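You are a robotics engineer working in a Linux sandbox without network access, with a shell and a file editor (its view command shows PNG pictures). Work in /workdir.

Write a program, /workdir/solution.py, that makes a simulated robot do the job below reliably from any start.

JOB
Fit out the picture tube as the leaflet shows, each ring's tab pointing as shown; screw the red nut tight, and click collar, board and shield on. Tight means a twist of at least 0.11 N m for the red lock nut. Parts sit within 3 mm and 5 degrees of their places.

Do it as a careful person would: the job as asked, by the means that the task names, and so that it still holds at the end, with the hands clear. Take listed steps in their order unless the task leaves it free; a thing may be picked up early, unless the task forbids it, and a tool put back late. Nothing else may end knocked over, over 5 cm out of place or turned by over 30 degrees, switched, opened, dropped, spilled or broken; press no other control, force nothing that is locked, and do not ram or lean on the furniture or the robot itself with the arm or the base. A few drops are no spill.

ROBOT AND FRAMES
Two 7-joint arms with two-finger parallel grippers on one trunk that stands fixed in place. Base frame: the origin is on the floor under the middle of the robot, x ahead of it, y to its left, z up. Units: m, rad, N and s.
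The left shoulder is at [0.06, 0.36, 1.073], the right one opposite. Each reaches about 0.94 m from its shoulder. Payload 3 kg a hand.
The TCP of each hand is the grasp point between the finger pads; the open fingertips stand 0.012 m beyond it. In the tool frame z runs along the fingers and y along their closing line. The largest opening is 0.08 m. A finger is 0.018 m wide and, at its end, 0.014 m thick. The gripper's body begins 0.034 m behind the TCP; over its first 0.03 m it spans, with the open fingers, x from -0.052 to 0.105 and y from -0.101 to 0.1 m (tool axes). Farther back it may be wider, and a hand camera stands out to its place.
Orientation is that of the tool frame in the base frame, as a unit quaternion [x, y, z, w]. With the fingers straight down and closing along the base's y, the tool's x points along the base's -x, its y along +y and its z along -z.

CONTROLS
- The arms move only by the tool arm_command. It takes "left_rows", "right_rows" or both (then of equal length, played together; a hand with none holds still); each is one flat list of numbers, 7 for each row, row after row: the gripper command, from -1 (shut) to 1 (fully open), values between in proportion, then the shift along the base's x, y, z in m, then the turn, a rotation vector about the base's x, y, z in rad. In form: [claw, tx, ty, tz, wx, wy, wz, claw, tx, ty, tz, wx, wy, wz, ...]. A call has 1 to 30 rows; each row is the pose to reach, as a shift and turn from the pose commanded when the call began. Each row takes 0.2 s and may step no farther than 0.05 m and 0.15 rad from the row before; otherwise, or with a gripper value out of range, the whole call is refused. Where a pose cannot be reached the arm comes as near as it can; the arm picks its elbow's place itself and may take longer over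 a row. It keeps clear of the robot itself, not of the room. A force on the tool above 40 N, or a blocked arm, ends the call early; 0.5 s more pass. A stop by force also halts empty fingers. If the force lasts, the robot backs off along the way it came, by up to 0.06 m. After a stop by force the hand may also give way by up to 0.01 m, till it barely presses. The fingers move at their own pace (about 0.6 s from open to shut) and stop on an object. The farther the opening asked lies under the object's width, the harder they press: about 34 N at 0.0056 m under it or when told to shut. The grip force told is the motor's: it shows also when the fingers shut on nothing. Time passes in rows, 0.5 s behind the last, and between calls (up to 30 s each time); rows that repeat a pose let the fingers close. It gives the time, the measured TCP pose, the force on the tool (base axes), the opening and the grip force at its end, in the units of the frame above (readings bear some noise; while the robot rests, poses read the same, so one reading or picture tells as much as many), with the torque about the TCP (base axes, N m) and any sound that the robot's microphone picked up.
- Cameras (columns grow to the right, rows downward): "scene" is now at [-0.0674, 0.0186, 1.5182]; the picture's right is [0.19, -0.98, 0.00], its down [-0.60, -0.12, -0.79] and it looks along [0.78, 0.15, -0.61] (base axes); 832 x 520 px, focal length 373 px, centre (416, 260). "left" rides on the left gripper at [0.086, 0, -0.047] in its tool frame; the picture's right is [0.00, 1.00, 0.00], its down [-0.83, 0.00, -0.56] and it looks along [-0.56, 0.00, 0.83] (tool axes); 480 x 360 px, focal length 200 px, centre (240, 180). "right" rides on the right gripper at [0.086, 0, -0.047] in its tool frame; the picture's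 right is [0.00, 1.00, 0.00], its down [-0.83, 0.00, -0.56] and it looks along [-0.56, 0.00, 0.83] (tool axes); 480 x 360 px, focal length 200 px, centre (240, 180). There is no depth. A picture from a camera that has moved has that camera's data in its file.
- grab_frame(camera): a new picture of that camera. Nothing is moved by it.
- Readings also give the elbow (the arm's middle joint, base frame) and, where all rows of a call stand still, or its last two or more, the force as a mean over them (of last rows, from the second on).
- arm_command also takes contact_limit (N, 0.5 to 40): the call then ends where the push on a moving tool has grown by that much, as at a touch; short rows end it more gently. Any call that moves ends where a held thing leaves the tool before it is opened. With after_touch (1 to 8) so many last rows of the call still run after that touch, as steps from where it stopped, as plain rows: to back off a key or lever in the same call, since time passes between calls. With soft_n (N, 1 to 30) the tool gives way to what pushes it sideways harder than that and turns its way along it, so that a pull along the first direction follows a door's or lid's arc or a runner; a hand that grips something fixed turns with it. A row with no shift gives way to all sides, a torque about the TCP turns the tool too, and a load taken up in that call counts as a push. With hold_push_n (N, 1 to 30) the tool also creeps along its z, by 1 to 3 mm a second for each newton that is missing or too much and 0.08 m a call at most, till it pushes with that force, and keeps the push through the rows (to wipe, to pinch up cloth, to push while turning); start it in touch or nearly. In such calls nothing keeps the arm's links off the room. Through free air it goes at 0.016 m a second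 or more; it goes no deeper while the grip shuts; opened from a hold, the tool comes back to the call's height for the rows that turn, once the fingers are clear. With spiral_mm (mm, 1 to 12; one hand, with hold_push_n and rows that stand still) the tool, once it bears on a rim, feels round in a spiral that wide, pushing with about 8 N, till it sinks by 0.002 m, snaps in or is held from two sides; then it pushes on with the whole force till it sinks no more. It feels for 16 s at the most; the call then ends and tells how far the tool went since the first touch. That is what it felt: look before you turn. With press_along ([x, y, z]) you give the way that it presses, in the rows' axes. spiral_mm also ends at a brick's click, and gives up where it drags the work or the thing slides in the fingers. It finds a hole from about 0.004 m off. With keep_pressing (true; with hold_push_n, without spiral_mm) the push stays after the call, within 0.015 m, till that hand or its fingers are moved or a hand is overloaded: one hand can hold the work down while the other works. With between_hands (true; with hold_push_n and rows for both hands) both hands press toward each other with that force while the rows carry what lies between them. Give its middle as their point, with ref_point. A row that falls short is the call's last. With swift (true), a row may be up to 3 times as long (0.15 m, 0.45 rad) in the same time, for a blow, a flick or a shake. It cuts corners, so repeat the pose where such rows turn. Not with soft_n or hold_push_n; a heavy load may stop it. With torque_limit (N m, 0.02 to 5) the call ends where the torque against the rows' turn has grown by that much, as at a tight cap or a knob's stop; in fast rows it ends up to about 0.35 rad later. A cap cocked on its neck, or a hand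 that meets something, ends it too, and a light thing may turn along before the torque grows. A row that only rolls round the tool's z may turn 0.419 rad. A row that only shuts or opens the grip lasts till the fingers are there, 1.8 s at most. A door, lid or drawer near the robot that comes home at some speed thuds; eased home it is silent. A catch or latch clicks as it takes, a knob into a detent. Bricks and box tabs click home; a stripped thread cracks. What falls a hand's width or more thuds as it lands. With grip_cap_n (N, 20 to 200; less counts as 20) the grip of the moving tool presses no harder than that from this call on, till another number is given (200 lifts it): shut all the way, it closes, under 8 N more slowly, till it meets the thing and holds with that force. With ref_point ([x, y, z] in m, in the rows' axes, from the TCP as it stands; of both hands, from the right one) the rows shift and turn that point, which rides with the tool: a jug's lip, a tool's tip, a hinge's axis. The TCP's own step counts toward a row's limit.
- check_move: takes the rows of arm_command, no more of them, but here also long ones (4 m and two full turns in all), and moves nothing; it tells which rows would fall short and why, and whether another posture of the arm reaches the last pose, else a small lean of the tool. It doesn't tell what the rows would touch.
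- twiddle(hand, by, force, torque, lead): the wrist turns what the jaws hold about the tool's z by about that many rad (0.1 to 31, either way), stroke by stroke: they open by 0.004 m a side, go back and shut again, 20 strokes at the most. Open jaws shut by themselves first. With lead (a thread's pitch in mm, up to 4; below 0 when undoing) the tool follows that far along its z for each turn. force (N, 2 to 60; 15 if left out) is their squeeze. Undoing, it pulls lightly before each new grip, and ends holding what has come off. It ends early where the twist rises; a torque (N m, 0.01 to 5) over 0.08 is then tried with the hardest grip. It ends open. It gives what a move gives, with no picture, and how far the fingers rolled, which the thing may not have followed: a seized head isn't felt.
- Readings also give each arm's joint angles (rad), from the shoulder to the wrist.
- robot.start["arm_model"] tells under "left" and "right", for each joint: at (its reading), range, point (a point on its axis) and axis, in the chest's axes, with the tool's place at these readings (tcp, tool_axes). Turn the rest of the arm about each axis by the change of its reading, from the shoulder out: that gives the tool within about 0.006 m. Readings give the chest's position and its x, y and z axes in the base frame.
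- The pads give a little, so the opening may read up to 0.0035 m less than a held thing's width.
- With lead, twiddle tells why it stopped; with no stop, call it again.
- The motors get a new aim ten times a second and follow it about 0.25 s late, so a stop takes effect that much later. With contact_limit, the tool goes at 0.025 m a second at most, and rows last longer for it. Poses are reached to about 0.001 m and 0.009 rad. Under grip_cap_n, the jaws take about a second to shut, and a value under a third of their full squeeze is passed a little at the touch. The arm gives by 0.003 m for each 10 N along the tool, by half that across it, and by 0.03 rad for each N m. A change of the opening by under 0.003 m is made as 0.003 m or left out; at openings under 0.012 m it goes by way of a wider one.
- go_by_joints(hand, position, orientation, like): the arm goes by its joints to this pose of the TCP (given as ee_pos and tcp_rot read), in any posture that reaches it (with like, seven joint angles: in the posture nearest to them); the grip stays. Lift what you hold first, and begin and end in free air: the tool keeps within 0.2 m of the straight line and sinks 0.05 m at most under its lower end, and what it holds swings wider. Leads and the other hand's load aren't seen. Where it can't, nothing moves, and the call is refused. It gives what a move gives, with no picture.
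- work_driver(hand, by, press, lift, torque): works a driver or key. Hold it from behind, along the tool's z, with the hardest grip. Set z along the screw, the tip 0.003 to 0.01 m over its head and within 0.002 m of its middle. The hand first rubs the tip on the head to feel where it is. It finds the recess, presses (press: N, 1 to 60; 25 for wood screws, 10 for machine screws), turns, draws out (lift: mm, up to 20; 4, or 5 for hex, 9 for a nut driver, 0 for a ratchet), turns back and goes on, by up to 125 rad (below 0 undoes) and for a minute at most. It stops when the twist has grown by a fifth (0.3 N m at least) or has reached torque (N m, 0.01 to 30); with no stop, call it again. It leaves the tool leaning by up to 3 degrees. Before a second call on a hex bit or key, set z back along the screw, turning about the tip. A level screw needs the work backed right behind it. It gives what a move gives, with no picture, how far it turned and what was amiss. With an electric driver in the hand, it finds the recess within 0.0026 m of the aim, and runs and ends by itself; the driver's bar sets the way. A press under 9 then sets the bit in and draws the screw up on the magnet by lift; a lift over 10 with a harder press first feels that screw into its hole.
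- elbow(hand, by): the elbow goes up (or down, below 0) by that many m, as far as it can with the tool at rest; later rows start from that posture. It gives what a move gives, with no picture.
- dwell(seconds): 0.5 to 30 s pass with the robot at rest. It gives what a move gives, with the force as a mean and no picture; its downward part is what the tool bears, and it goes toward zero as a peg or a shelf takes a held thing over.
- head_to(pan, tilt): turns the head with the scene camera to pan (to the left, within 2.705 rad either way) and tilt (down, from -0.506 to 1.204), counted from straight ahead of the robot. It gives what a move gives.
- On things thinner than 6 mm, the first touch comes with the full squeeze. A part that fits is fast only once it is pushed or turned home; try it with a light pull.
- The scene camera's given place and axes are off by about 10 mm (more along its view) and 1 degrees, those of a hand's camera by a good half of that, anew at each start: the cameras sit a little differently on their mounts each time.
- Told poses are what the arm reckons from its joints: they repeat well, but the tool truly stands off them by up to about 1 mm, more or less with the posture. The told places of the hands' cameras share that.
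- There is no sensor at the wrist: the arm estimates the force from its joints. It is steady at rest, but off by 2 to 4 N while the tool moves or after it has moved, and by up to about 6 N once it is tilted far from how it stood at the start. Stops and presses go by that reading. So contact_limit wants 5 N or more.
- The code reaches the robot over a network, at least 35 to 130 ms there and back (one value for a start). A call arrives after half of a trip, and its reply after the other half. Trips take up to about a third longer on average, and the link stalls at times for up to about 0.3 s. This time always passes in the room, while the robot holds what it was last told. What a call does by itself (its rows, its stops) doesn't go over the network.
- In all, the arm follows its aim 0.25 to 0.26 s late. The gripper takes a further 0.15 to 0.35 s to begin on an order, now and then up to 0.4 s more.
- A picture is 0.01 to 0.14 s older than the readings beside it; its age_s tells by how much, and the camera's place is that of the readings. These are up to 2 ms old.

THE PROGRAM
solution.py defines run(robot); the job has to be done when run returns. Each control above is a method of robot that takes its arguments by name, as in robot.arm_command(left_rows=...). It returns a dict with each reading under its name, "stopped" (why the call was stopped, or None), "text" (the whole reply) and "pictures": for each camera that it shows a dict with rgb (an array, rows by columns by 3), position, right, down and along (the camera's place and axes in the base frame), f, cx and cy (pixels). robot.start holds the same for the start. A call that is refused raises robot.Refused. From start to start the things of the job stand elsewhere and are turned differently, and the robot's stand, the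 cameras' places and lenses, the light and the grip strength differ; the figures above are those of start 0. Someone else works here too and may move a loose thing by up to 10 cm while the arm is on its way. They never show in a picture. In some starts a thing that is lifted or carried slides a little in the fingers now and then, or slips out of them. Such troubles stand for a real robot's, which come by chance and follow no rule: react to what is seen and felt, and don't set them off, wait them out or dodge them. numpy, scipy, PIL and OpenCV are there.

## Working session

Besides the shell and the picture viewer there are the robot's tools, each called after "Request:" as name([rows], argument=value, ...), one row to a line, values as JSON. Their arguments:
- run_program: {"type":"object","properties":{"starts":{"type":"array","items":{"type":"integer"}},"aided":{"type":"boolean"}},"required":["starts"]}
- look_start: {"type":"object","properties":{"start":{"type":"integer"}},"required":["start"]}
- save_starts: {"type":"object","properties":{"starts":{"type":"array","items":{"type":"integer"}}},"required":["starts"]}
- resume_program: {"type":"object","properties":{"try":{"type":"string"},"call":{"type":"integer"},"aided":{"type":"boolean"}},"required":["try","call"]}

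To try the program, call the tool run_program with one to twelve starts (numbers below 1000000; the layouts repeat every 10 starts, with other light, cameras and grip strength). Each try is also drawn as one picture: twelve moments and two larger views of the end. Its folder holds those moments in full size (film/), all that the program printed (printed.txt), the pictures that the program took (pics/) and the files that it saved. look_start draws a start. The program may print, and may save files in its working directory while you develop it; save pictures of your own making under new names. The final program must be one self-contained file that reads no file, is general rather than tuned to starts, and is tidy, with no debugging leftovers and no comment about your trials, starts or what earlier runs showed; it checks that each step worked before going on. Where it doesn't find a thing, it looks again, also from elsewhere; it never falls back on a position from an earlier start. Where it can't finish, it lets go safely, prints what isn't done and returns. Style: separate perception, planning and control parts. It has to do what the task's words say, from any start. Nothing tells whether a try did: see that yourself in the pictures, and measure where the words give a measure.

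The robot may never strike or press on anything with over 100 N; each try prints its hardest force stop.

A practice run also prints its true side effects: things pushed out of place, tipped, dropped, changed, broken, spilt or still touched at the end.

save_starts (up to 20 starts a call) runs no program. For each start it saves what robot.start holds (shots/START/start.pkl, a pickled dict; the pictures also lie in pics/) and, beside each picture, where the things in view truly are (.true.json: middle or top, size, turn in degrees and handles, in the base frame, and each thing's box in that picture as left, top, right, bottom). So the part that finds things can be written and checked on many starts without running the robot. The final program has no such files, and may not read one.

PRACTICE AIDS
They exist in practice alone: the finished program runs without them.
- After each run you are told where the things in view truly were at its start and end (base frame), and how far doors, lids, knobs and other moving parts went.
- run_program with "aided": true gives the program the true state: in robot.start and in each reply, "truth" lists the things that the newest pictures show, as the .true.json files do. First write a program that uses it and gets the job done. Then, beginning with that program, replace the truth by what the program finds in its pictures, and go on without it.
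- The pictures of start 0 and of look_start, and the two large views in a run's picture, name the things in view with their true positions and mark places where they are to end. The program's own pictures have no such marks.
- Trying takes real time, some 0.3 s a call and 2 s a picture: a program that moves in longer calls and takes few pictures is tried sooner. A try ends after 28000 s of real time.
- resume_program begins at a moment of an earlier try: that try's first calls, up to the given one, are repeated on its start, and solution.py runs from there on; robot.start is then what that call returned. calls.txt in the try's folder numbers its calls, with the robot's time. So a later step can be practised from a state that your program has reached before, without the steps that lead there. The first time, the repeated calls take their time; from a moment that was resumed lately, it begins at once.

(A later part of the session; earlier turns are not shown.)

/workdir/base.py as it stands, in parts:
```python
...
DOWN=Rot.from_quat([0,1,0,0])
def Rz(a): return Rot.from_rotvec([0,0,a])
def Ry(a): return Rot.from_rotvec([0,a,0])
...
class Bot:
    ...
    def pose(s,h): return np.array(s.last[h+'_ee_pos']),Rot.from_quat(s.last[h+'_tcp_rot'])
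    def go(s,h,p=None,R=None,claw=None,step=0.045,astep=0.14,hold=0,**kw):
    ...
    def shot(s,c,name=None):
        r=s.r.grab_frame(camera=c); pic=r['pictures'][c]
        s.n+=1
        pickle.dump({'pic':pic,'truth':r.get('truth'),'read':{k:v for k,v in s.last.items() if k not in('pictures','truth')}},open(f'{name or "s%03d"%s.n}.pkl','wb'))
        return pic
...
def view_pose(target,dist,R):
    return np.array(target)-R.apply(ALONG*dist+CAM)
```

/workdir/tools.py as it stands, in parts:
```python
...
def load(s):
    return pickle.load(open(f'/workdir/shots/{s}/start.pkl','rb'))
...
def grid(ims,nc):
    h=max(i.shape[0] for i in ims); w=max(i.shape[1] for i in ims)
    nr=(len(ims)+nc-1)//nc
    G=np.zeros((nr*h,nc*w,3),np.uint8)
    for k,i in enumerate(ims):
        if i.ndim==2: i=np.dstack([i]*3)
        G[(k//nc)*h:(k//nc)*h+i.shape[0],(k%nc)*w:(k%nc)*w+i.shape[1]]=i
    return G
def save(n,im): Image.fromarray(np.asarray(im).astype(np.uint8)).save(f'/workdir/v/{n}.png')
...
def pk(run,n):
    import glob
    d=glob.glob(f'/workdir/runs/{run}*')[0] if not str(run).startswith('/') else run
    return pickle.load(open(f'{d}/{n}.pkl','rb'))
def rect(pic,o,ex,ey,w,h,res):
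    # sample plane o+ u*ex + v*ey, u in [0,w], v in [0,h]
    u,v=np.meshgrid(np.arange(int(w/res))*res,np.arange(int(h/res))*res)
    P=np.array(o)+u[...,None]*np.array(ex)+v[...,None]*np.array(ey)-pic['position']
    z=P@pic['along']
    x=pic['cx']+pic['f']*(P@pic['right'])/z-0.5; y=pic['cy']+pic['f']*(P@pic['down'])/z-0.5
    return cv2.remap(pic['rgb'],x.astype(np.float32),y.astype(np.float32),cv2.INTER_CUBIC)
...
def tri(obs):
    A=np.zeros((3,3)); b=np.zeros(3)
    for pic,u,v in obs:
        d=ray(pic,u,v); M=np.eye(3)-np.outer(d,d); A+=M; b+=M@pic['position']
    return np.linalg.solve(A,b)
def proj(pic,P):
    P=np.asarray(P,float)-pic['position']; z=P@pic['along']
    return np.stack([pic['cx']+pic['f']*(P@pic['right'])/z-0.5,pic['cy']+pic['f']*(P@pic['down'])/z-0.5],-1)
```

View /workdir/v/a.png

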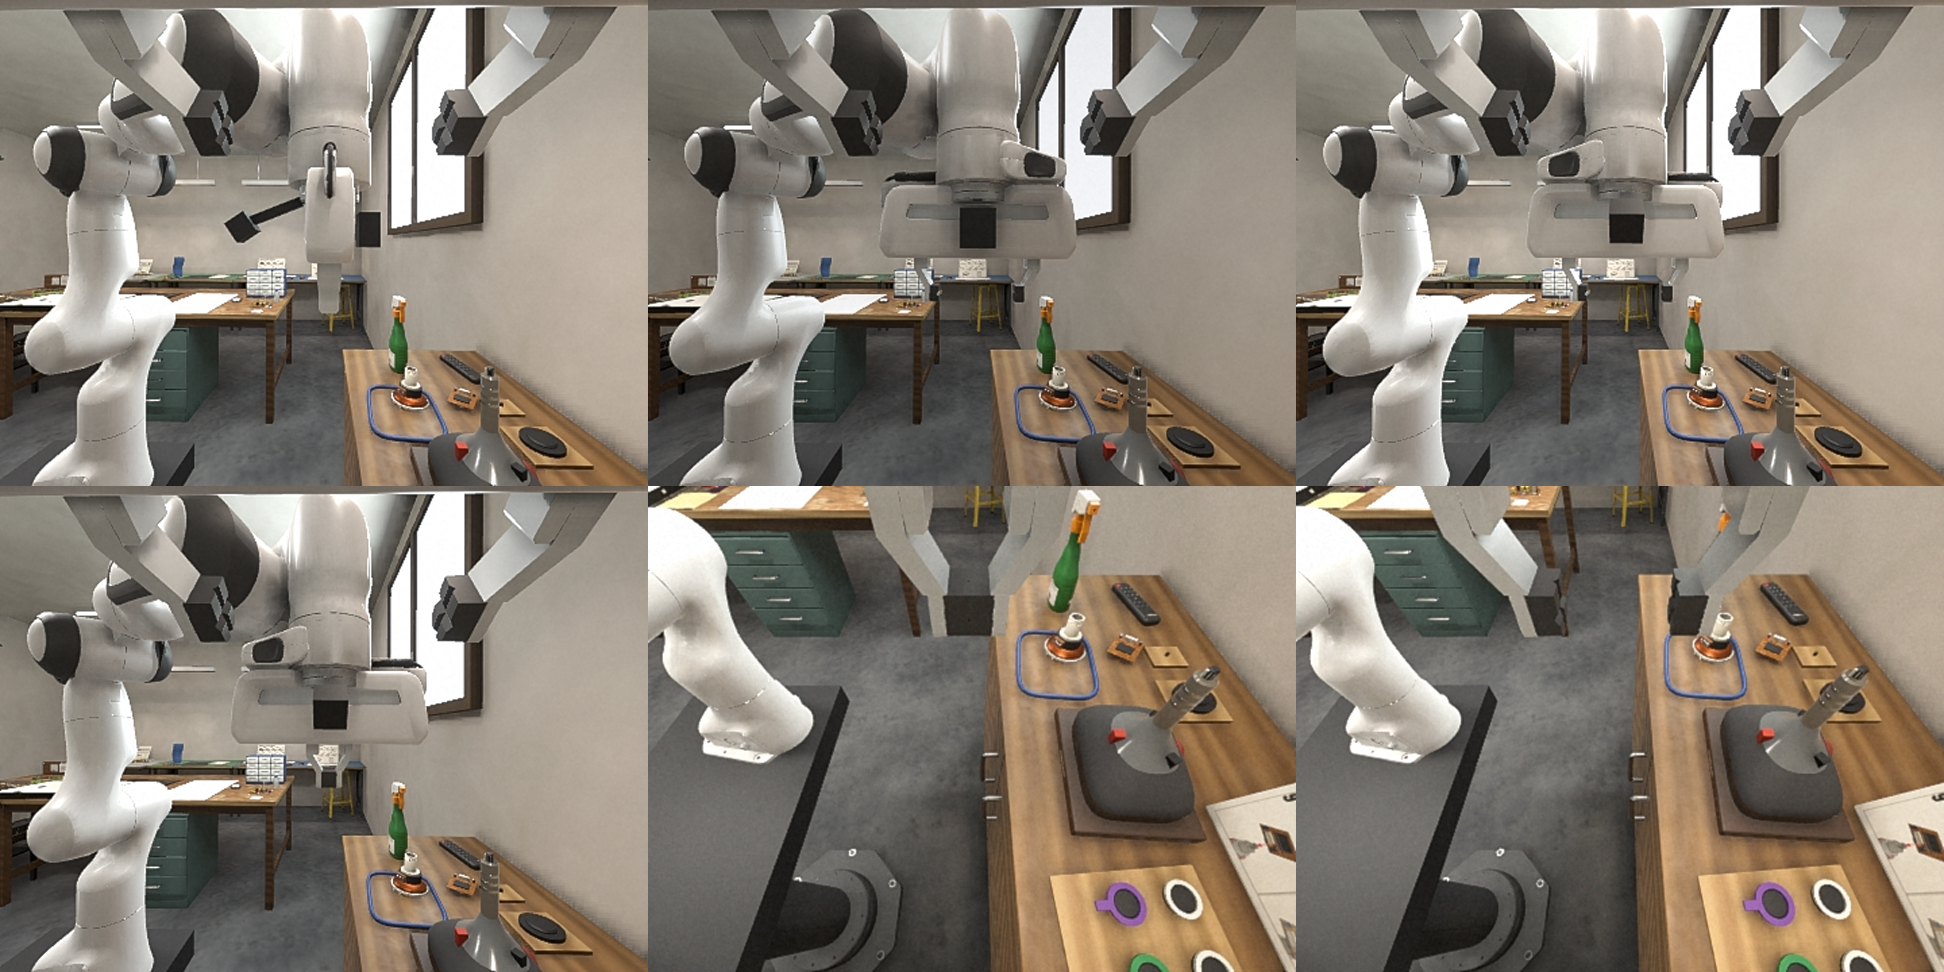

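```bash
cd /workdir
cat > ba.py <<'E'
from tools import *
import glob
from scipy.optimize import least_squares
from scipy.spatial.transform import Rotation as Rot
from scipy.sparse import lil_matrix
def axes(p): return np.array([p['right'],p['down'],p['along']]).T
def tracks(pics,tol=12):
    s=cv2.SIFT_create(contrastThreshold=0.02)
    F=[]
    for p in pics:
        g=cv2.cvtColor(p['rgb'],cv2.COLOR_RGB2GRAY)
        m=np.full(g.shape,255,np.uint8); m[345:]=0; m[240:,40:185]=0; m[240:,295:440]=0
        k,d=s.detectAndCompute(g,m); F.append((np.array([x.pt for x in k])-0.25,d))
    par={}
    def find(a):
        while par.setdefault(a,a)!=a: a=par[a]
        return a
    for i in range(len(pics)):
        for j in range(i):
            for x,y in cv2.BFMatcher().knnMatch(F[i][1],F[j][1],k=2):
                if x.distance<0.7*y.distance:
                    o=[(pics[i],*F[i][0][x.queryIdx]),(pics[j],*F[j][0][x.trainIdx])]
                    if np.linalg.norm(pics[i]['position']-pics[j]['position'])<0.02: continue
                    P=tri(o)
                    if all((P-p['position'])@p['along']>0.05 and np.linalg.norm(proj(p,P)-[u,v])<tol for p,u,v in o) and np.linalg.norm(P)<3:
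                        par[find((i,x.queryIdx))]=find((j,x.trainIdx))
    T={}
    for a in list(par): T.setdefault(find(a),[]).append(a)
    out=[]
    for t in T.values():
        if len(t)>=3 and len({i for i,_ in t})==len(t):
            out.append([(i,*F[i][0][k]) for i,k in t])
    return out
def adjust(pics,T,sp=0.0005,sr=0.001,intr=False):
    n=len(pics); P0=np.array([tri([(pics[i],u,v) for i,u,v in t]) for t in T])
    ci=np.array([i for t in T for i,_,_ in t]); pi=np.array([k for k,t in enumerate(T) for _ in t]); uv=np.array([(u,v) for t in T for _,u,v in t])
    A=np.array([Rot.from_matrix(axes(p)).as_matrix() for p in pics]); C=np.array([p['position'] for p in pics])
    def cams(x):
        d=x[10:10+6*n].reshape(n,6)
        A1=Rot.from_rotvec(d[:,3:]).as_matrix()@A
        return A1@Rot.from_rotvec(x[3:6]).as_matrix(), C+d[:,:3]+A1@x[:3]
    def res(x):
        A1,C1=cams(x); P=x[10+6*n:].reshape(-1,3)
        q=np.einsum('nji,nj->ni',A1[ci],P[pi]-C1[ci]); w=q[:,:2]/q[:,2:]
        w=w*(1+x[7]*(w**2).sum(1,keepdims=True))*pics[0]['f']*(1+x[6])+[239.5+100*x[8],179.5+100*x[9]]
        d=x[10:10+6*n].reshape(n,6)
        r=(w-uv); m=np.linalg.norm(r,axis=1,keepdims=True)+1e-9
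        r=r/m*np.sqrt(np.log1p((m/0.5)**2))*0.5/0.3
        return np.r_[r.ravel(),(d/([sp]*3+[sr]*3)).ravel(),x[6:10]*(1 if intr else 1e5)]
    x=np.r_[np.zeros(10+6*n),P0.ravel()]
    S=lil_matrix((2*len(ci)+6*n+4,len(x)),dtype=int)
    for k in range(len(ci)):
        S[2*k:2*k+2,:10]=1; S[2*k:2*k+2,10+6*ci[k]:16+6*ci[k]]=1; S[2*k:2*k+2,10+6*n+3*pi[k]:13+6*n+3*pi[k]]=1
    for k in range(6*n): S[2*len(ci)+k,10+k]=1
    for k in range(4): S[2*len(ci)+6*n+k,6+k]=1
    from scipy.optimize._numdiff import approx_derivative,group_columns
    from scipy.sparse.linalg import spsolve
    import scipy.sparse as sp_
    g=group_columns(S); lam=1e-3; r=res(x)
    for it in range(60):
        J=approx_derivative(res,x,method='2-point',sparsity=(S,g),abs_step=1e-7); H=(J.T@J).tocsc()
        while lam<1e5:
            dx=spsolve(H+lam*sp_.diags(H.diagonal()+1e-6),-J.T@r); r1=res(x+dx)
            if r1@r1<r@r: x=x+dx; r=r1; lam/=5; break
            lam*=5
    e=np.linalg.norm(r[:2*len(ci)].reshape(-1,2),axis=1)*0.3
    print('tracks',len(T),'obs',len(ci),'median',np.median(e).round(3),'he mm',(x[:3]*1000).round(2),'deg',np.degrees(x[3:6]).round(3),'intr',x[6:10].round(4))
    d=x[10:10+6*n].reshape(n,6); print('pose rms mm',(d[:,:3].std(0)*1000).round(2),'mrad',(d[:,3:].std(0)*1000).round(2))
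    A1,C1=cams(x)
    return [dict(p,position=c,right=a[:,0],down=a[:,1],along=a[:,2]) for p,a,c in zip(pics,A1,C1)],x
if __name__=='__main__':
    out={}
    for names in ([f'tube{k}' for k in (0,2,3,4,5)]+[f'tubelow{k}' for k in range(3)]+[f'yoke{k}' for k in range(5)]+[f'board{k}' for k in range(4)],
                  ['l00','l12','l13','l22','l23']+[f'ring{k}' for k in (0,2)]+[f'nut{k}' for k in range(3)]+[f'shield{k}' for k in range(4)]):
        pics=[pk('004',n)['pic'] for n in names]
        T=tracks(pics)
        adjust(pics,T,intr=True)
        adjust(pics,T,sp=0.00005,sr=0.0001)
        c,x=adjust(pics,T)
        out.update(zip(names,c))
    pickle.dump(out,open('cal004.pkl','wb'))
E
time python3 ba.py
```

```text
tracks 151 obs 551 median 0.186 he mm [-0.41 -1.64 -7.68] deg [0.087 0.235 0.14 ] intr [-0.001  -0.0017  0.0076  0.0013]
pose rms mm [0.22 0.19 0.22] mrad [0.27 0.33 0.53]
tracks 151 obs 551 median 0.241 he mm [-1.25 -1.33 -8.58] deg [0.12  0.108 0.21 ] intr [ 0. -0.  0.  0.]
pose rms mm [0.01 0.02 0.02] mrad [0.03 0.02 0.03]
tracks 151 obs 551 median 0.195 he mm [-1.78 -0.82 -8.83] deg [0.136 0.148 0.245] intr [-0. -0.  0.  0.]
pose rms mm [0.18 0.17 0.25] mrad [0.25 0.34 0.52]
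tracks 155 obs 568 median 0.137 he mm [ 2.27 -0.35 -8.64] deg [-0.283  0.775 -0.327] intr [-0.002   0.0001  0.0026  0.0013]
pose rms mm [0.15 0.17 0.13] mrad [0.2  0.19 0.3 ]
tracks 155 obs 568 median 0.145 he mm [ 2.36 -0.96 -9.14] deg [-0.302  0.713 -0.252] intr [ 0. -0. -0.  0.]
pose rms mm [0.04 0.02 0.02] mrad [0.01 0.02 0.02]
tracks 155 obs 568 median 0.136 he mm [ 2.12 -0.56 -8.88] deg [-0.278  0.747 -0.314] intr [-0.  0.  0. -0.]
pose rms mm [0.13 0.18 0.11] mrad [0.2  0.21 0.3 ]
real	0m9.373s
user	0m9.889s
sys	0m0.256s
```

```bash
cd /workdir; cat >> tools.py <<'E'
def ruled(pic,c,ex,ey,w,h,res=0.0002,lab=(0,0),step=0.01,gain=1.0):
    "view of the plane through c; ex right, ey up; ticks in mm"
    ex=np.array(ex,float); ey=np.array(ey,float)
    im=rect(pic,np.array(c)-ex*w/2+ey*h/2,ex,-ey,w,h,res)
    im=(255*(im/255.)**(1/gain)).astype(np.uint8).copy()
    H,W=im.shape[:2]
    xs=np.arange(np.ceil((lab[0]-w/2)/step),(lab[0]+w/2)/step)*step; ys=np.arange(np.ceil((lab[1]-h/2)/step),(lab[1]+h/2)/step)*step
    for x in xs:
        u=int(round((x-lab[0]+w/2)/res)); cv2.putText(im,'%d'%round(x*1000),(u-8,12),0,0.38,(0,255,255),1)
        for y in ys:
            v=int(round((lab[1]+h/2-y)/res)); cv2.line(im,(u-2,v),(u+2,v),(0,255,255),1); cv2.line(im,(u,v-2),(u,v+2),(0,255,255),1)
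    for y in ys:
        v=int(round((lab[1]+h/2-y)/res)); cv2.putText(im,'%d'%round(y*1000),(0,v+4),0,0.38,(0,255,255),1)
    return im
def side(pic,c,w,h,res=0.0002,z0=0.86,**k):
    d=np.array(c)-pic['position']; d[2]=0; d/=np.linalg.norm(d)
    return ruled(pic,c,[d[1],-d[0],0],[0,0,1],w,h,res,lab=(0,c[2]-z0),**k)
def top(pic,c,w,h,res=0.0002,yaw=-90,**k):
    a=np.radians(yaw)
    return ruled(pic,c,[np.cos(a),np.sin(a),0],[-np.sin(a),np.cos(a),0],w,h,res,**k)
E
cat > exp.py <<'E'
def run(robot):
    b=Bot(robot)
    b.go('right',[0.5,-0.4,1.2],DOWN)
    def around(h,name,c,views):
        for k,(az,tilt,dist) in enumerate(views):
            R=Rz(np.radians(az))*Ry(-np.radians(tilt))*DOWN
            p=view_pose(c,dist,R)
            b.go(h,p,R)
            b.shot(h,f'{name}{k}')
    b.go('left',[0.55,0.2,1.2],DOWN)
    around('left','tip',[0.728,0.195,1.06],[(-4,56,0.115),(-60,56,0.115),(-94,50,0.115),(-60,20,0.11),(-4,20,0.11)])
    around('left','over',[0.728,0.195,1.07],[(-4,0,0.11),(-4,-15,0.11),(-90,-10,0.11)])
    b.go('left',[0.6,0.2,1.2],DOWN)
    b.go('left',[0.5,0.2,1.1],DOWN)
    around('left','mid',[0.728,0.195,0.97],[(-4,56,0.17),(-4,56,0.26)])
    around('left','low',[0.728,0.195,0.90],[(-4,50,0.26)])
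    b.go('left',[0.5,0.2,1.15],DOWN)
    b.go('left',[0.62,0.33,1.15],DOWN)
    around('left','lat',[0.728,0.195,0.97],[(-75,35,0.22),(-94,30,0.2)])
    b.go('left',[0.6,0.35,1.15],DOWN)
    b.go('left',[0.5,0.45,1.05],DOWN)
    around('left','yoke',[0.704,0.483,0.905],[(0,54,0.14),(32,54,0.14),(32,25,0.13),(32,0,0.13)])
    b.go('left',[0.7,0.4,1.1],DOWN)
    around('left','board',[0.827,0.472,0.875],[(53,10,0.12),(53,-10,0.12),(70,30,0.125)])
    b.go('left',[0.7,0.4,1.15],DOWN)
    b.go('left',[0.5,0.4,1.2],DOWN)
    around('right','shield',[0.588,-0.262,0.867],[(22,0,0.12),(22,-25,0.115),(22,50,0.12)])
    b.go('right',[0.55,-0.15,1.05],DOWN)
    around('right','yel',[0.681,-0.117,0.878],[(4,0,0.115),(4,-20,0.115),(4,40,0.125)])
    around('right','col',[0.693,-0.183,0.88],[(4,35,0.125),(4,0,0.115),(4,-20,0.115)])
    around('right','nut',[0.761,-0.179,0.88],[(4,-15,0.115),(4,0,0.115),(70,0,0.115),(70,25,0.125)])
    b.go('right',[0.6,-0.2,1.15],DOWN)
E
cat base.py exp.py > solution.py
```

```text
(no output)
```

Request:
run_program(starts=[1])

```text
start 1: the program ran to its end; ended at 95 s after 79 calls; force stops 0; side effects: none; picture: runs/006_start1/film.png
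truly, at the start (base frame, m): picture tube middle [0.728, 0.195, 0.968], turned -94.0 degrees; blue degaussing coil middle [0.674, 0.44, 0.865], turned 84.0 degrees; deflection yoke middle [0.704, 0.483, 0.898], turned -58.0 degrees; purple magnet ring middle [0.672, 0.016, 0.878], turned -86.0 degrees; white spacer middle [0.747, 0.021, 0.878], turned -86.0 degrees; green magnet ring middle [0.677, -0.051, 0.878], turned -86.0 degrees; white spacer middle [0.752, -0.045, 0.878], turned -86.0 degrees; yellow magnet ring middle [0.681, -0.117, 0.878], turned -86.0 degrees; white spacer middle [0.756, -0.112, 0.878], turned -86.0 degrees; red lock nut middle [0.761, -0.179, 0.88], turned 4.0 degrees; steel neck collar middle [0.693, -0.183, 0.88], turned 4.0 degrees; brown neck board middle [0.827, 0.472, 0.871], turned 143.0 degrees; tin shield middle [0.588, -0.262, 0.867], turned -68.0 degrees; ring board middle [0.699, -0.082, 0.869], turned -86.0 degrees; leaflet middle [0.936, -0.075, 0.993], turned -90.0 degrees
truly, at the end (base frame, m): picture tube middle [0.728, 0.195, 0.968], turned -94.0 degrees; blue degaussing coil middle [0.674, 0.44, 0.865], turned 84.0 degrees; deflection yoke middle [0.704, 0.483, 0.898], turned -58.0 degrees; purple magnet ring middle [0.672, 0.016, 0.878], turned -86.0 degrees; white spacer middle [0.747, 0.021, 0.878], turned -86.0 degrees; green magnet ring middle [0.677, -0.051, 0.878], turned -86.0 degrees; white spacer middle [0.752, -0.045, 0.878], turned -86.0 degrees; yellow magnet ring middle [0.681, -0.117, 0.878], turned -86.0 degrees; white spacer middle [0.756, -0.112, 0.878], turned -86.0 degrees; red lock nut middle [0.761, -0.179, 0.88], turned 4.0 degrees; steel neck collar middle [0.693, -0.183, 0.88],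 turned 4.0 degrees; brown neck board middle [0.827, 0.472, 0.871], turned 143.0 degrees; tin shield middle [0.588, -0.262, 0.867], turned -68.0 degrees; ring board middle [0.699, -0.082, 0.869], turned -86.0 degrees; leaflet middle [0.936, -0.075, 0.993], turned -90.0 degrees; small spray bottle middle [0.72, 0.65, 0.972], turned 90.0 degrees
truly, parts that move: small spray bottle trigger turns from 0 (shut) to 20 (open) degrees: -0 at the start, -0 to -0 on the way, -0 at the end
001  0.0001] 0.005 None [2.0, 0.3, -0.4] 0.08 []
left go [0.6526 0.483  0.9513] err [ 0.0009 -0.0004  0.0006] 0.01 None [0.7, 1.5, 0.6] 0.08 []
left go [0.6604 0.4558 0.9513] err [-0.0001  0.0002  0.0004] 0.005 None [3.7, 1.5, 1.7] 0.08 []
left go [0.6922 0.4756 0.9653] err [ 0.0002 -0.0002 -0.0002] 0.003 None [1.6, 1.4, 1.4] 0.08 []
left go [0.7149 0.4898 0.9655] err [-0.0001  0.0002 -0.0007] 0.006 None [1.4, -1.2, 0.7] 0.08 []
left go [0.7 0.4 1.1] err [-0.0007  0.0006  0.0003] 0.003 None [1.0, 0.6, 1.1] 0.08 []
left go [0.8325 0.4793 0.9296] err [ 0.0003 -0.0004 -0.0009] 0.005 None [1.5, 2.0, 1.2] 0.08 []
left go [0.8434 0.4938 0.9232] err [-0.0028 -0.0039  0.0018] 0.096 None [0.8, -1.3, 0.4] 0.08 []
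left go [0.822  0.4583 0.9316] err [-0.0002  0.0008  0.0009] 0.003 None [2.9, -0.7, 1.3] 0.08 []
left go [0.7  0.4  1.15] err [ 0.0001 -0.0015 -0.0008] 0.004 None [0.8, 0.8, 0.4] 0.08 []
left go [0.5 0.4 1.2] err [-0.0001  0.001  -0.0004] 0.006 None [0.1, -0.1, -0.7] 0.08 []
right go [ 0.6052 -0.2551  0.9192] err [-0.0002 -0.0001  0.001 ] 0.005 None [-1.8, -2.6, 0.8] 0.08 []
right go [ 0.6247 -0.2472  0.9016] err [ 0.0003  0.0006 -0.0004] 0.007 None [-1.6, -0.8, 2.2] 0.08 []
right go [ 0.5619 -0.2725  0.9147] err [-0.      0.0001 -0.    ] 0.008 None [2.1, 0.1, -0.4] 0.08 []
right go [ 0.55 -0.15  1.05] err [ 0.     -0.0001 -0.0003] 0.013 None [-0.7, -1.1, 0.4] 0.08 []
right go [ 0.7023 -0.1155  0.9261] err [-0.0001 -0.0009  0.0009] 0.012 None [-1.0, -0.8, -1.9] 0.08 []
right go [ 0.7174 -0.1145  0.9159] err [ 0.0001 -0.0007 -0.0002] 0.003 None [-1.0, -1.8, 1.8] 0.08 []
right go [ 0.6569 -0.1187  0.9313] err [ 0.0002  0.0007 -0.0001] 0.005 None [1.0, 1.2, -1.4] 0.08 []
right go [ 0.6736 -0.1844  0.9352] err [-0.0007 -0.0004  0.0004] 0.003 None [2.0, 1.8, 0.2] 0.08 []
right go [ 0.7143 -0.1815  0.9281] err [0.0008 0.0006 0.0002] 0.004 None [-0.7, -0.3, 0.2] 0.08 []
right go [ 0.7294 -0.1805  0.9179] err [-0.0012  0.0016  0.0005] 0.008 None [-2.4, -2.1, 0.6] 0.08 []
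right go [ 0.794  -0.1767  0.9209] err [-0.0123 -0.0027 -0.0011] 0.019 None [-1.7, -0.8, 1.5] 0.08 []
right go [ 0.7823 -0.1775  0.9281] err [ 0.0007 -0.0017 -0.0016] 0.008 None [0.7, -4.5, -0.2] 0.08 []
right go [ 0.7683 -0.159   0.9281] err [-0.0006  0.0018  0.0013] 0.006 None [-1.6, -1.5, -0.6] 0.08 []
right go [ 0.7577 -0.188   0.9377] err [ 0.0002 -0.0001 -0.0005] 0.003 None [1.0, 0.3, 0.5] 0.08 []
right go [ 0.6  -0.2   1.15] err [ 0.      0.0005 -0.001 ] 0.005 None [1.8, -2.4, -2.0] 0.08 []
```

```bash
cd /workdir; cat > t.py <<'E'
from ba import *
names=[f.split('/')[-1][:-4] for f in sorted(glob.glob('runs/006_start1/*.pkl'))]
old=pickle.load(open('cal004.pkl','rb'))
out={}
for side_,nn,o in (('L',[n for n in names if n[:3] in('tip','ove','mid','low','lat','yok','boa')],[n for n in old if n[:3] in ('tub','yok','boa')]),('R',[n for n in names if n[:3] in('shi','yel','col','nut')],[n for n in old if n[:3] not in ('tub','yok','boa')])):
    pics=[pk('006',n)['pic'] for n in nn]+[pk('004',n)['pic'] for n in o]
    c,x=adjust(pics,tracks(pics))
    out.update(zip(nn+['o'+k for k in o],c)); out['he'+side_]=x[:6]
pickle.dump(out,open('cal.pkl','wb'))
C=out
save('a',grid([side(C['tip0'],[0.728,0.195,1.04],0.05,0.09,0.0001,step=0.005,gain=1.3),side(C['tip1'],[0.728,0.195,1.04],0.05,0.09,0.0001,step=0.005,gain=1.3),side(C['tip2'],[0.728,0.195,1.04],0.05,0.09,0.0001,step=0.005,gain=1.3)],3))
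save('b',grid([side(C['mid1'],[0.728,0.195,0.965],0.25,0.23,0.0003,gain=1.5),side(C['lat1'],[0.728,0.195,0.965],0.25,0.23,0.0003,gain=1.5)],3))
E
python3 t.py
```

```text
tracks 645 obs 2826 median 0.249 he mm [-1.09 -2.61 -7.6 ] deg [0.083 0.033 0.119] intr [-0. -0.  0.  0.]
pose rms mm [0.27 0.28 0.29] mrad [0.42 0.5  0.56]
tracks 222 obs 881 median 0.157 he mm [ 2.11 -1.08 -8.9 ] deg [-0.283  0.768 -0.258] intr [ 0.  0. -0. -0.]
pose rms mm [0.19 0.26 0.23] mrad [0.3  0.23 0.36]
```

View /workdir/v/a.png

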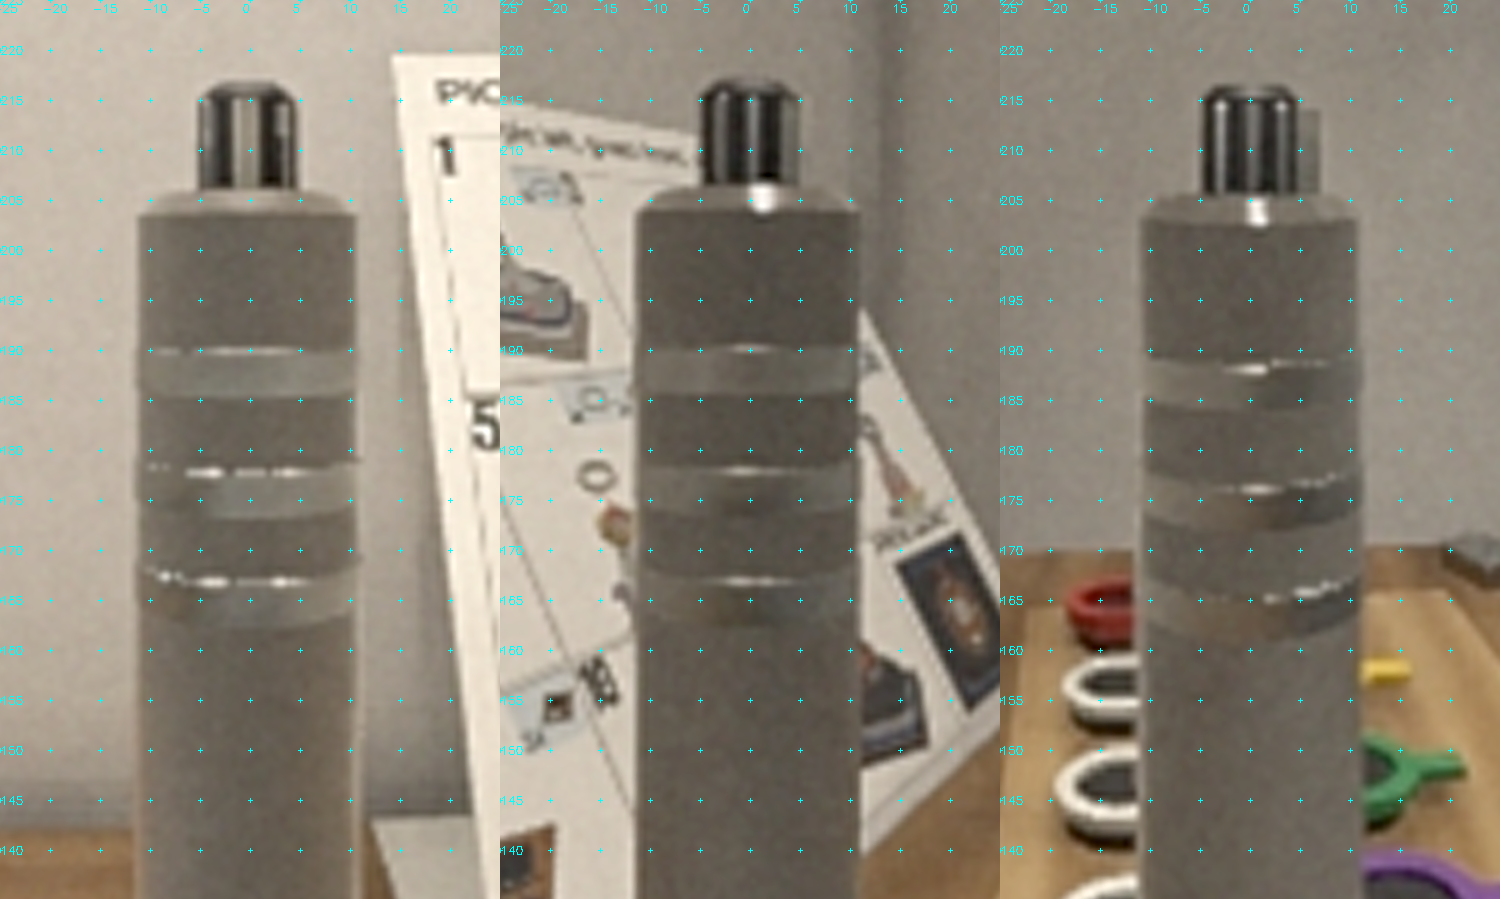

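View /workdir/v/b.png

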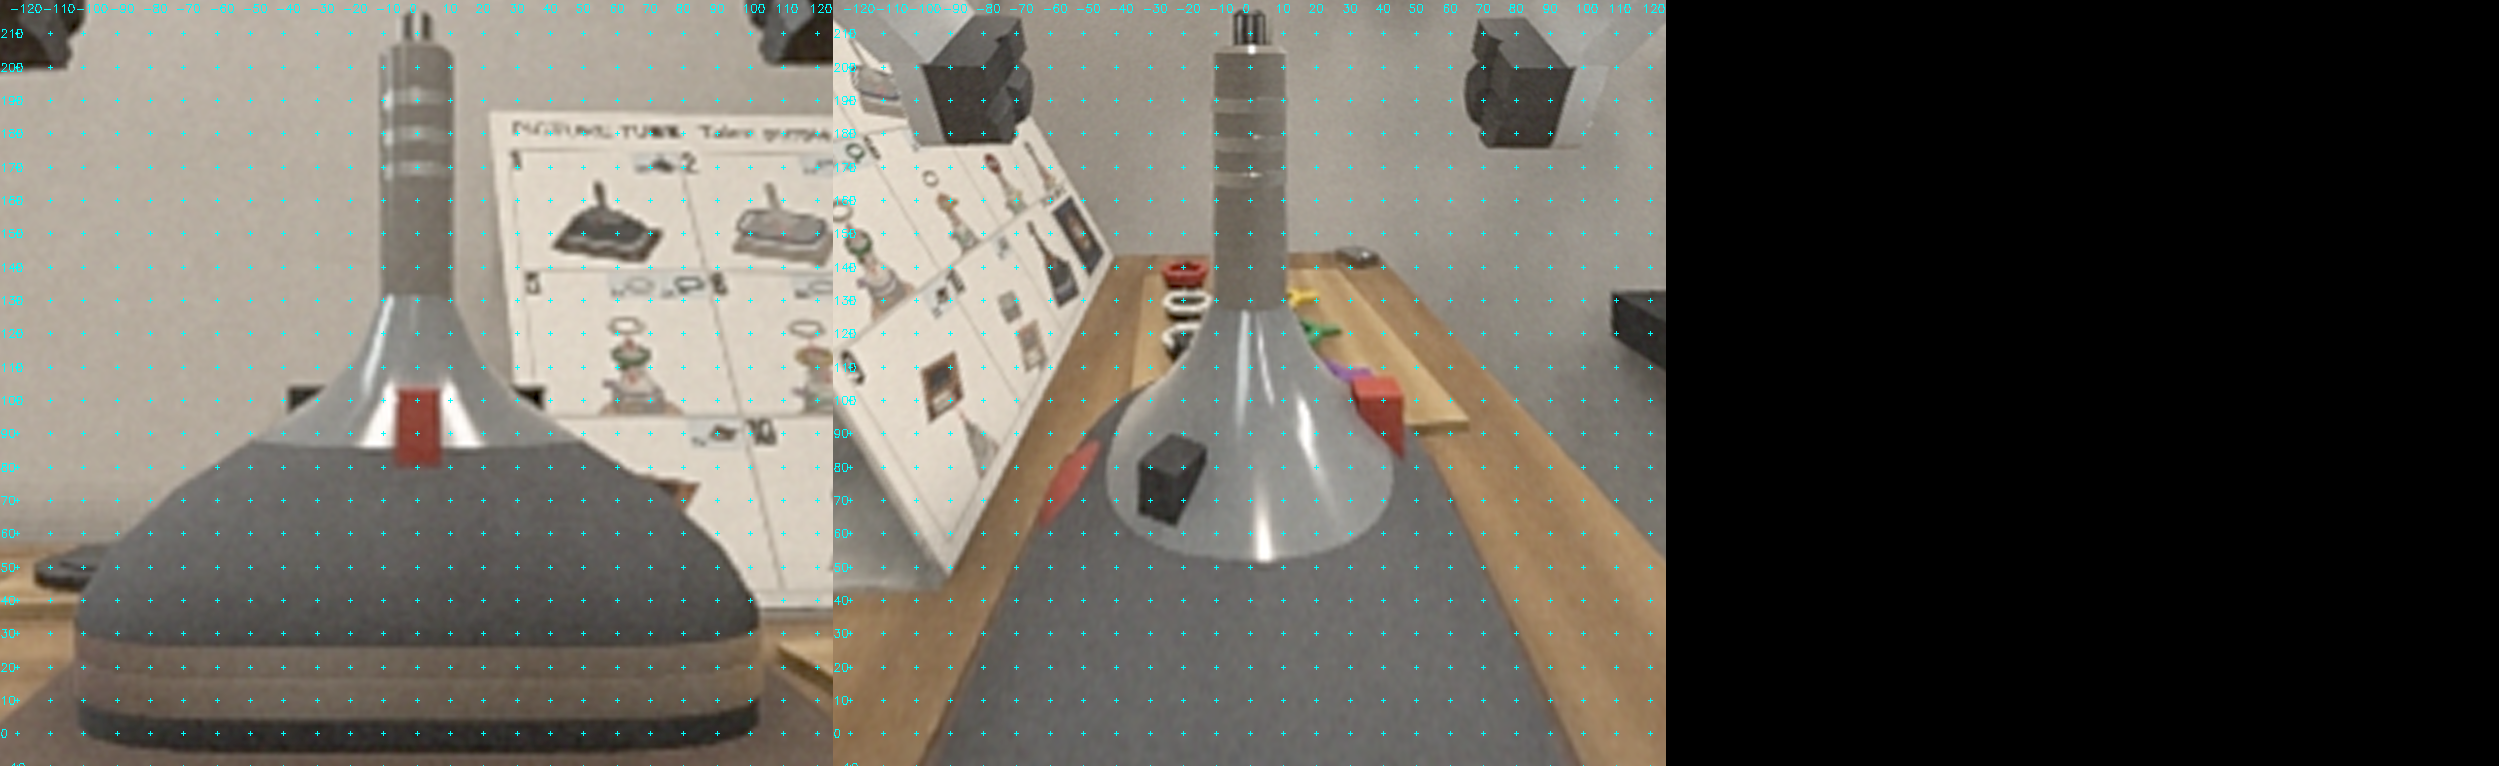

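```bash
cd /workdir; cat > t.py <<'E'
from ba import *
C=pickle.load(open('cal.pkl','rb'))
ims=[]
for n in ('yoke0','yoke1'):
    pic=C[n]; a=np.radians(-58-90); t=np.radians(4.3)
    ax=np.array([-np.cos(a)*np.sin(t),-np.sin(a)*np.sin(t),np.cos(t)])
    c=np.array([0.704,0.483,0.898]); d=c-pic['position']; ex=np.cross(d,ax); ex/=np.linalg.norm(ex)
    ims.append(ruled(pic,c,ex,ax,0.1,0.1,0.00013,step=0.005,gain=1.2))
save('a',grid(ims,2))
save('b',grid([top(C['board1'],[0.827,0.472,0.8745],0.085,0.085,0.00014,yaw=143,step=0.005),top(C['board2'],[0.827,0.472,0.8745],0.085,0.085,0.00014,yaw=143,step=0.005),top(C['shield1'],[0.588,-0.262,0.8735],0.06,0.06,0.0001,yaw=-68,step=0.005),
 top(C['yel1'],[0.681,-0.117,0.88],0.075,0.075,0.000125,yaw=-86,step=0.005),top(C['col2'],[0.693,-0.183,0.885],0.06,0.06,0.0001,yaw=-86,step=0.005),top(C['nut0'],[0.761,-0.179,0.885],0.06,0.06,0.0001,yaw=-86,step=0.005)],3))
E
python3 t.py
```

```text
(no output)
```

View /workdir/v/a.png

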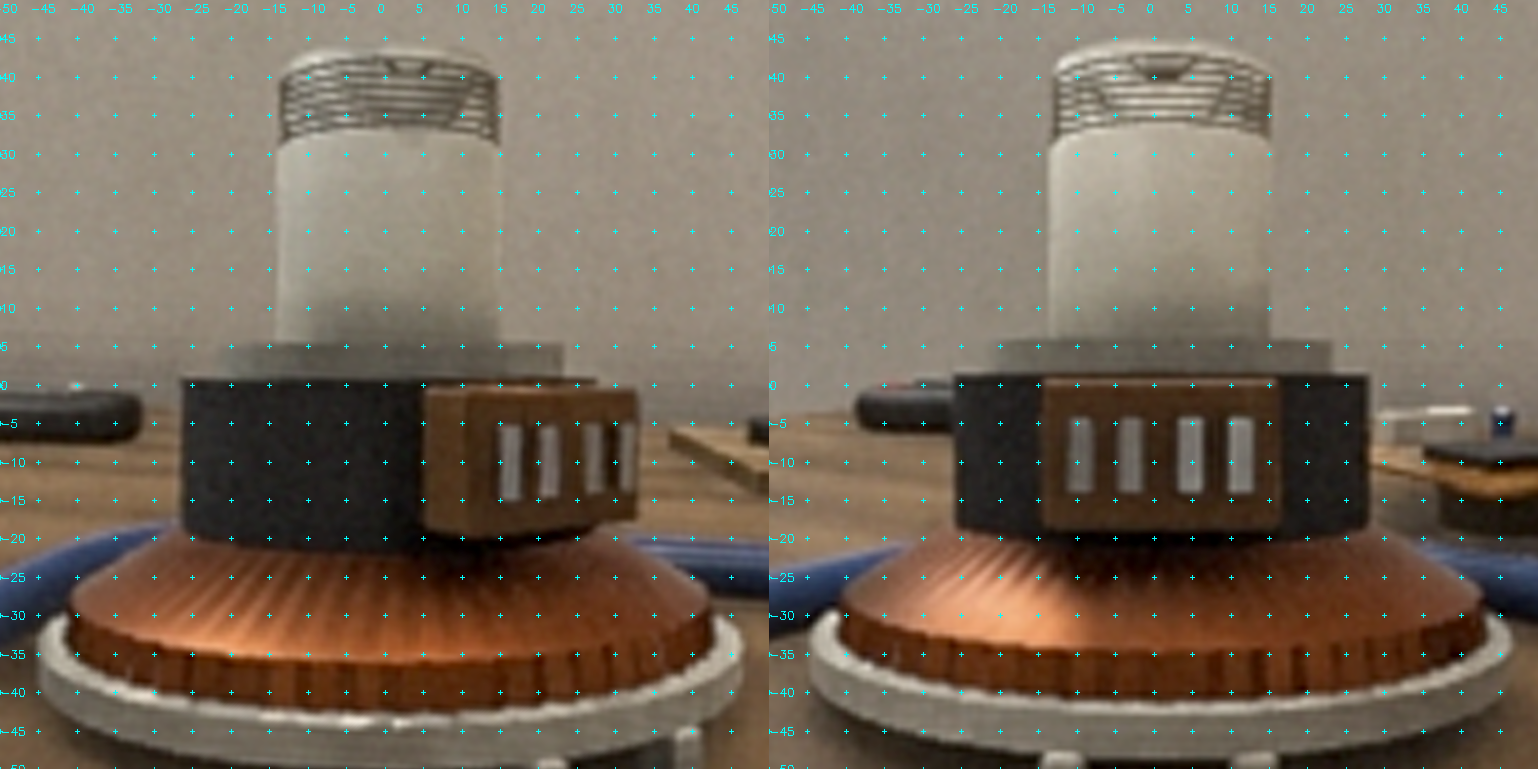

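View /workdir/v/b.png

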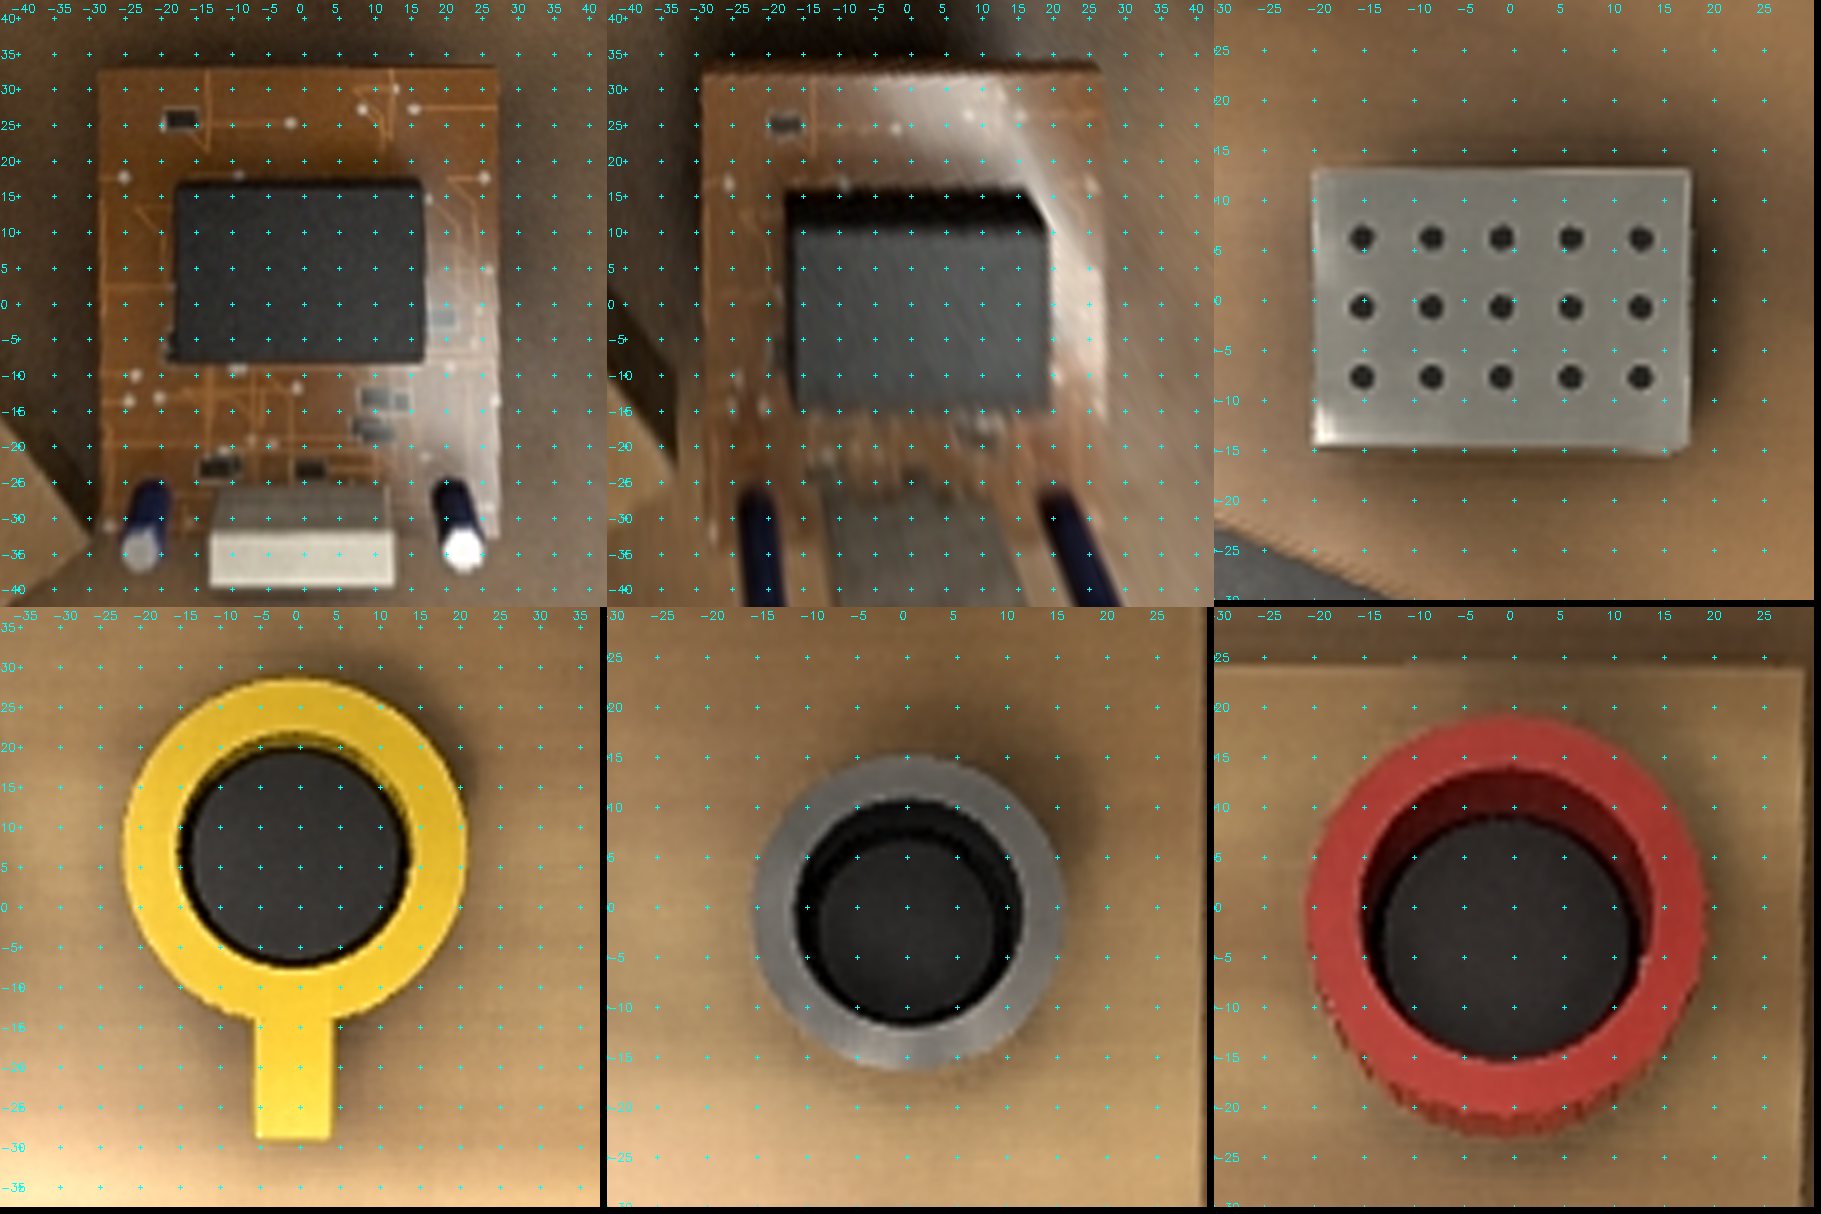

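```bash
cd /workdir
cat > exp.py <<'E'
def run(robot):
    b=Bot(robot)
    rng=np.random.default_rng(0)
    def e(h,p,R):
        p1,R1=b.pose(h); return np.round(1000*(p1-p),1),np.round(1000*(R1*R.inv()).as_rotvec())
    def cmd(h,d,w,n,hold=0):
        rows=[[1,*(d*min(k,n)/n),*(w*min(k,n)/n)] for k in range(1,n+1+hold)]
        b.last=robot.arm_command(**{h+'_rows':[float(x) for r in rows for x in r]})
    h='left'
    pc,Rc=b.pose(h)
    for k in range(6):
        p=np.array([0.7,0.19,1.13])+rng.uniform(-0.03,0.03,3); R=Rz(rng.uniform(-1,1))*DOWN
        cmd(h,p-pc,(R*Rc.inv()).as_rotvec(),[12,12,25][k%3],[0,4,0][k%3]); pc,Rc=p,R
        print('open',*e(h,p,R))
        b.last=robot.dwell(seconds=1); print('  dwell',*e(h,p,R))
        for i in range(4):
            p1,R1=b.pose(h); d=p-p1; w=(R*R1.inv()).as_rotvec()
            cmd(h,d,w,1); pc=pc+d; Rc=Rot.from_rotvec(w)*Rc
            print('  corr',*e(h,p,R),' cmd off',np.round(1000*(pc-p),1),np.round(1000*(Rc*R.inv()).as_rotvec()))
        for i in range(3):
            d=np.array([0,0,-0.005]); p=p+d; pc=pc+d
            cmd(h,d,np.zeros(3),2); print('  down',*e(h,p,R))
E
cat base.py exp.py > solution.py
```

```text
(no output)
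```

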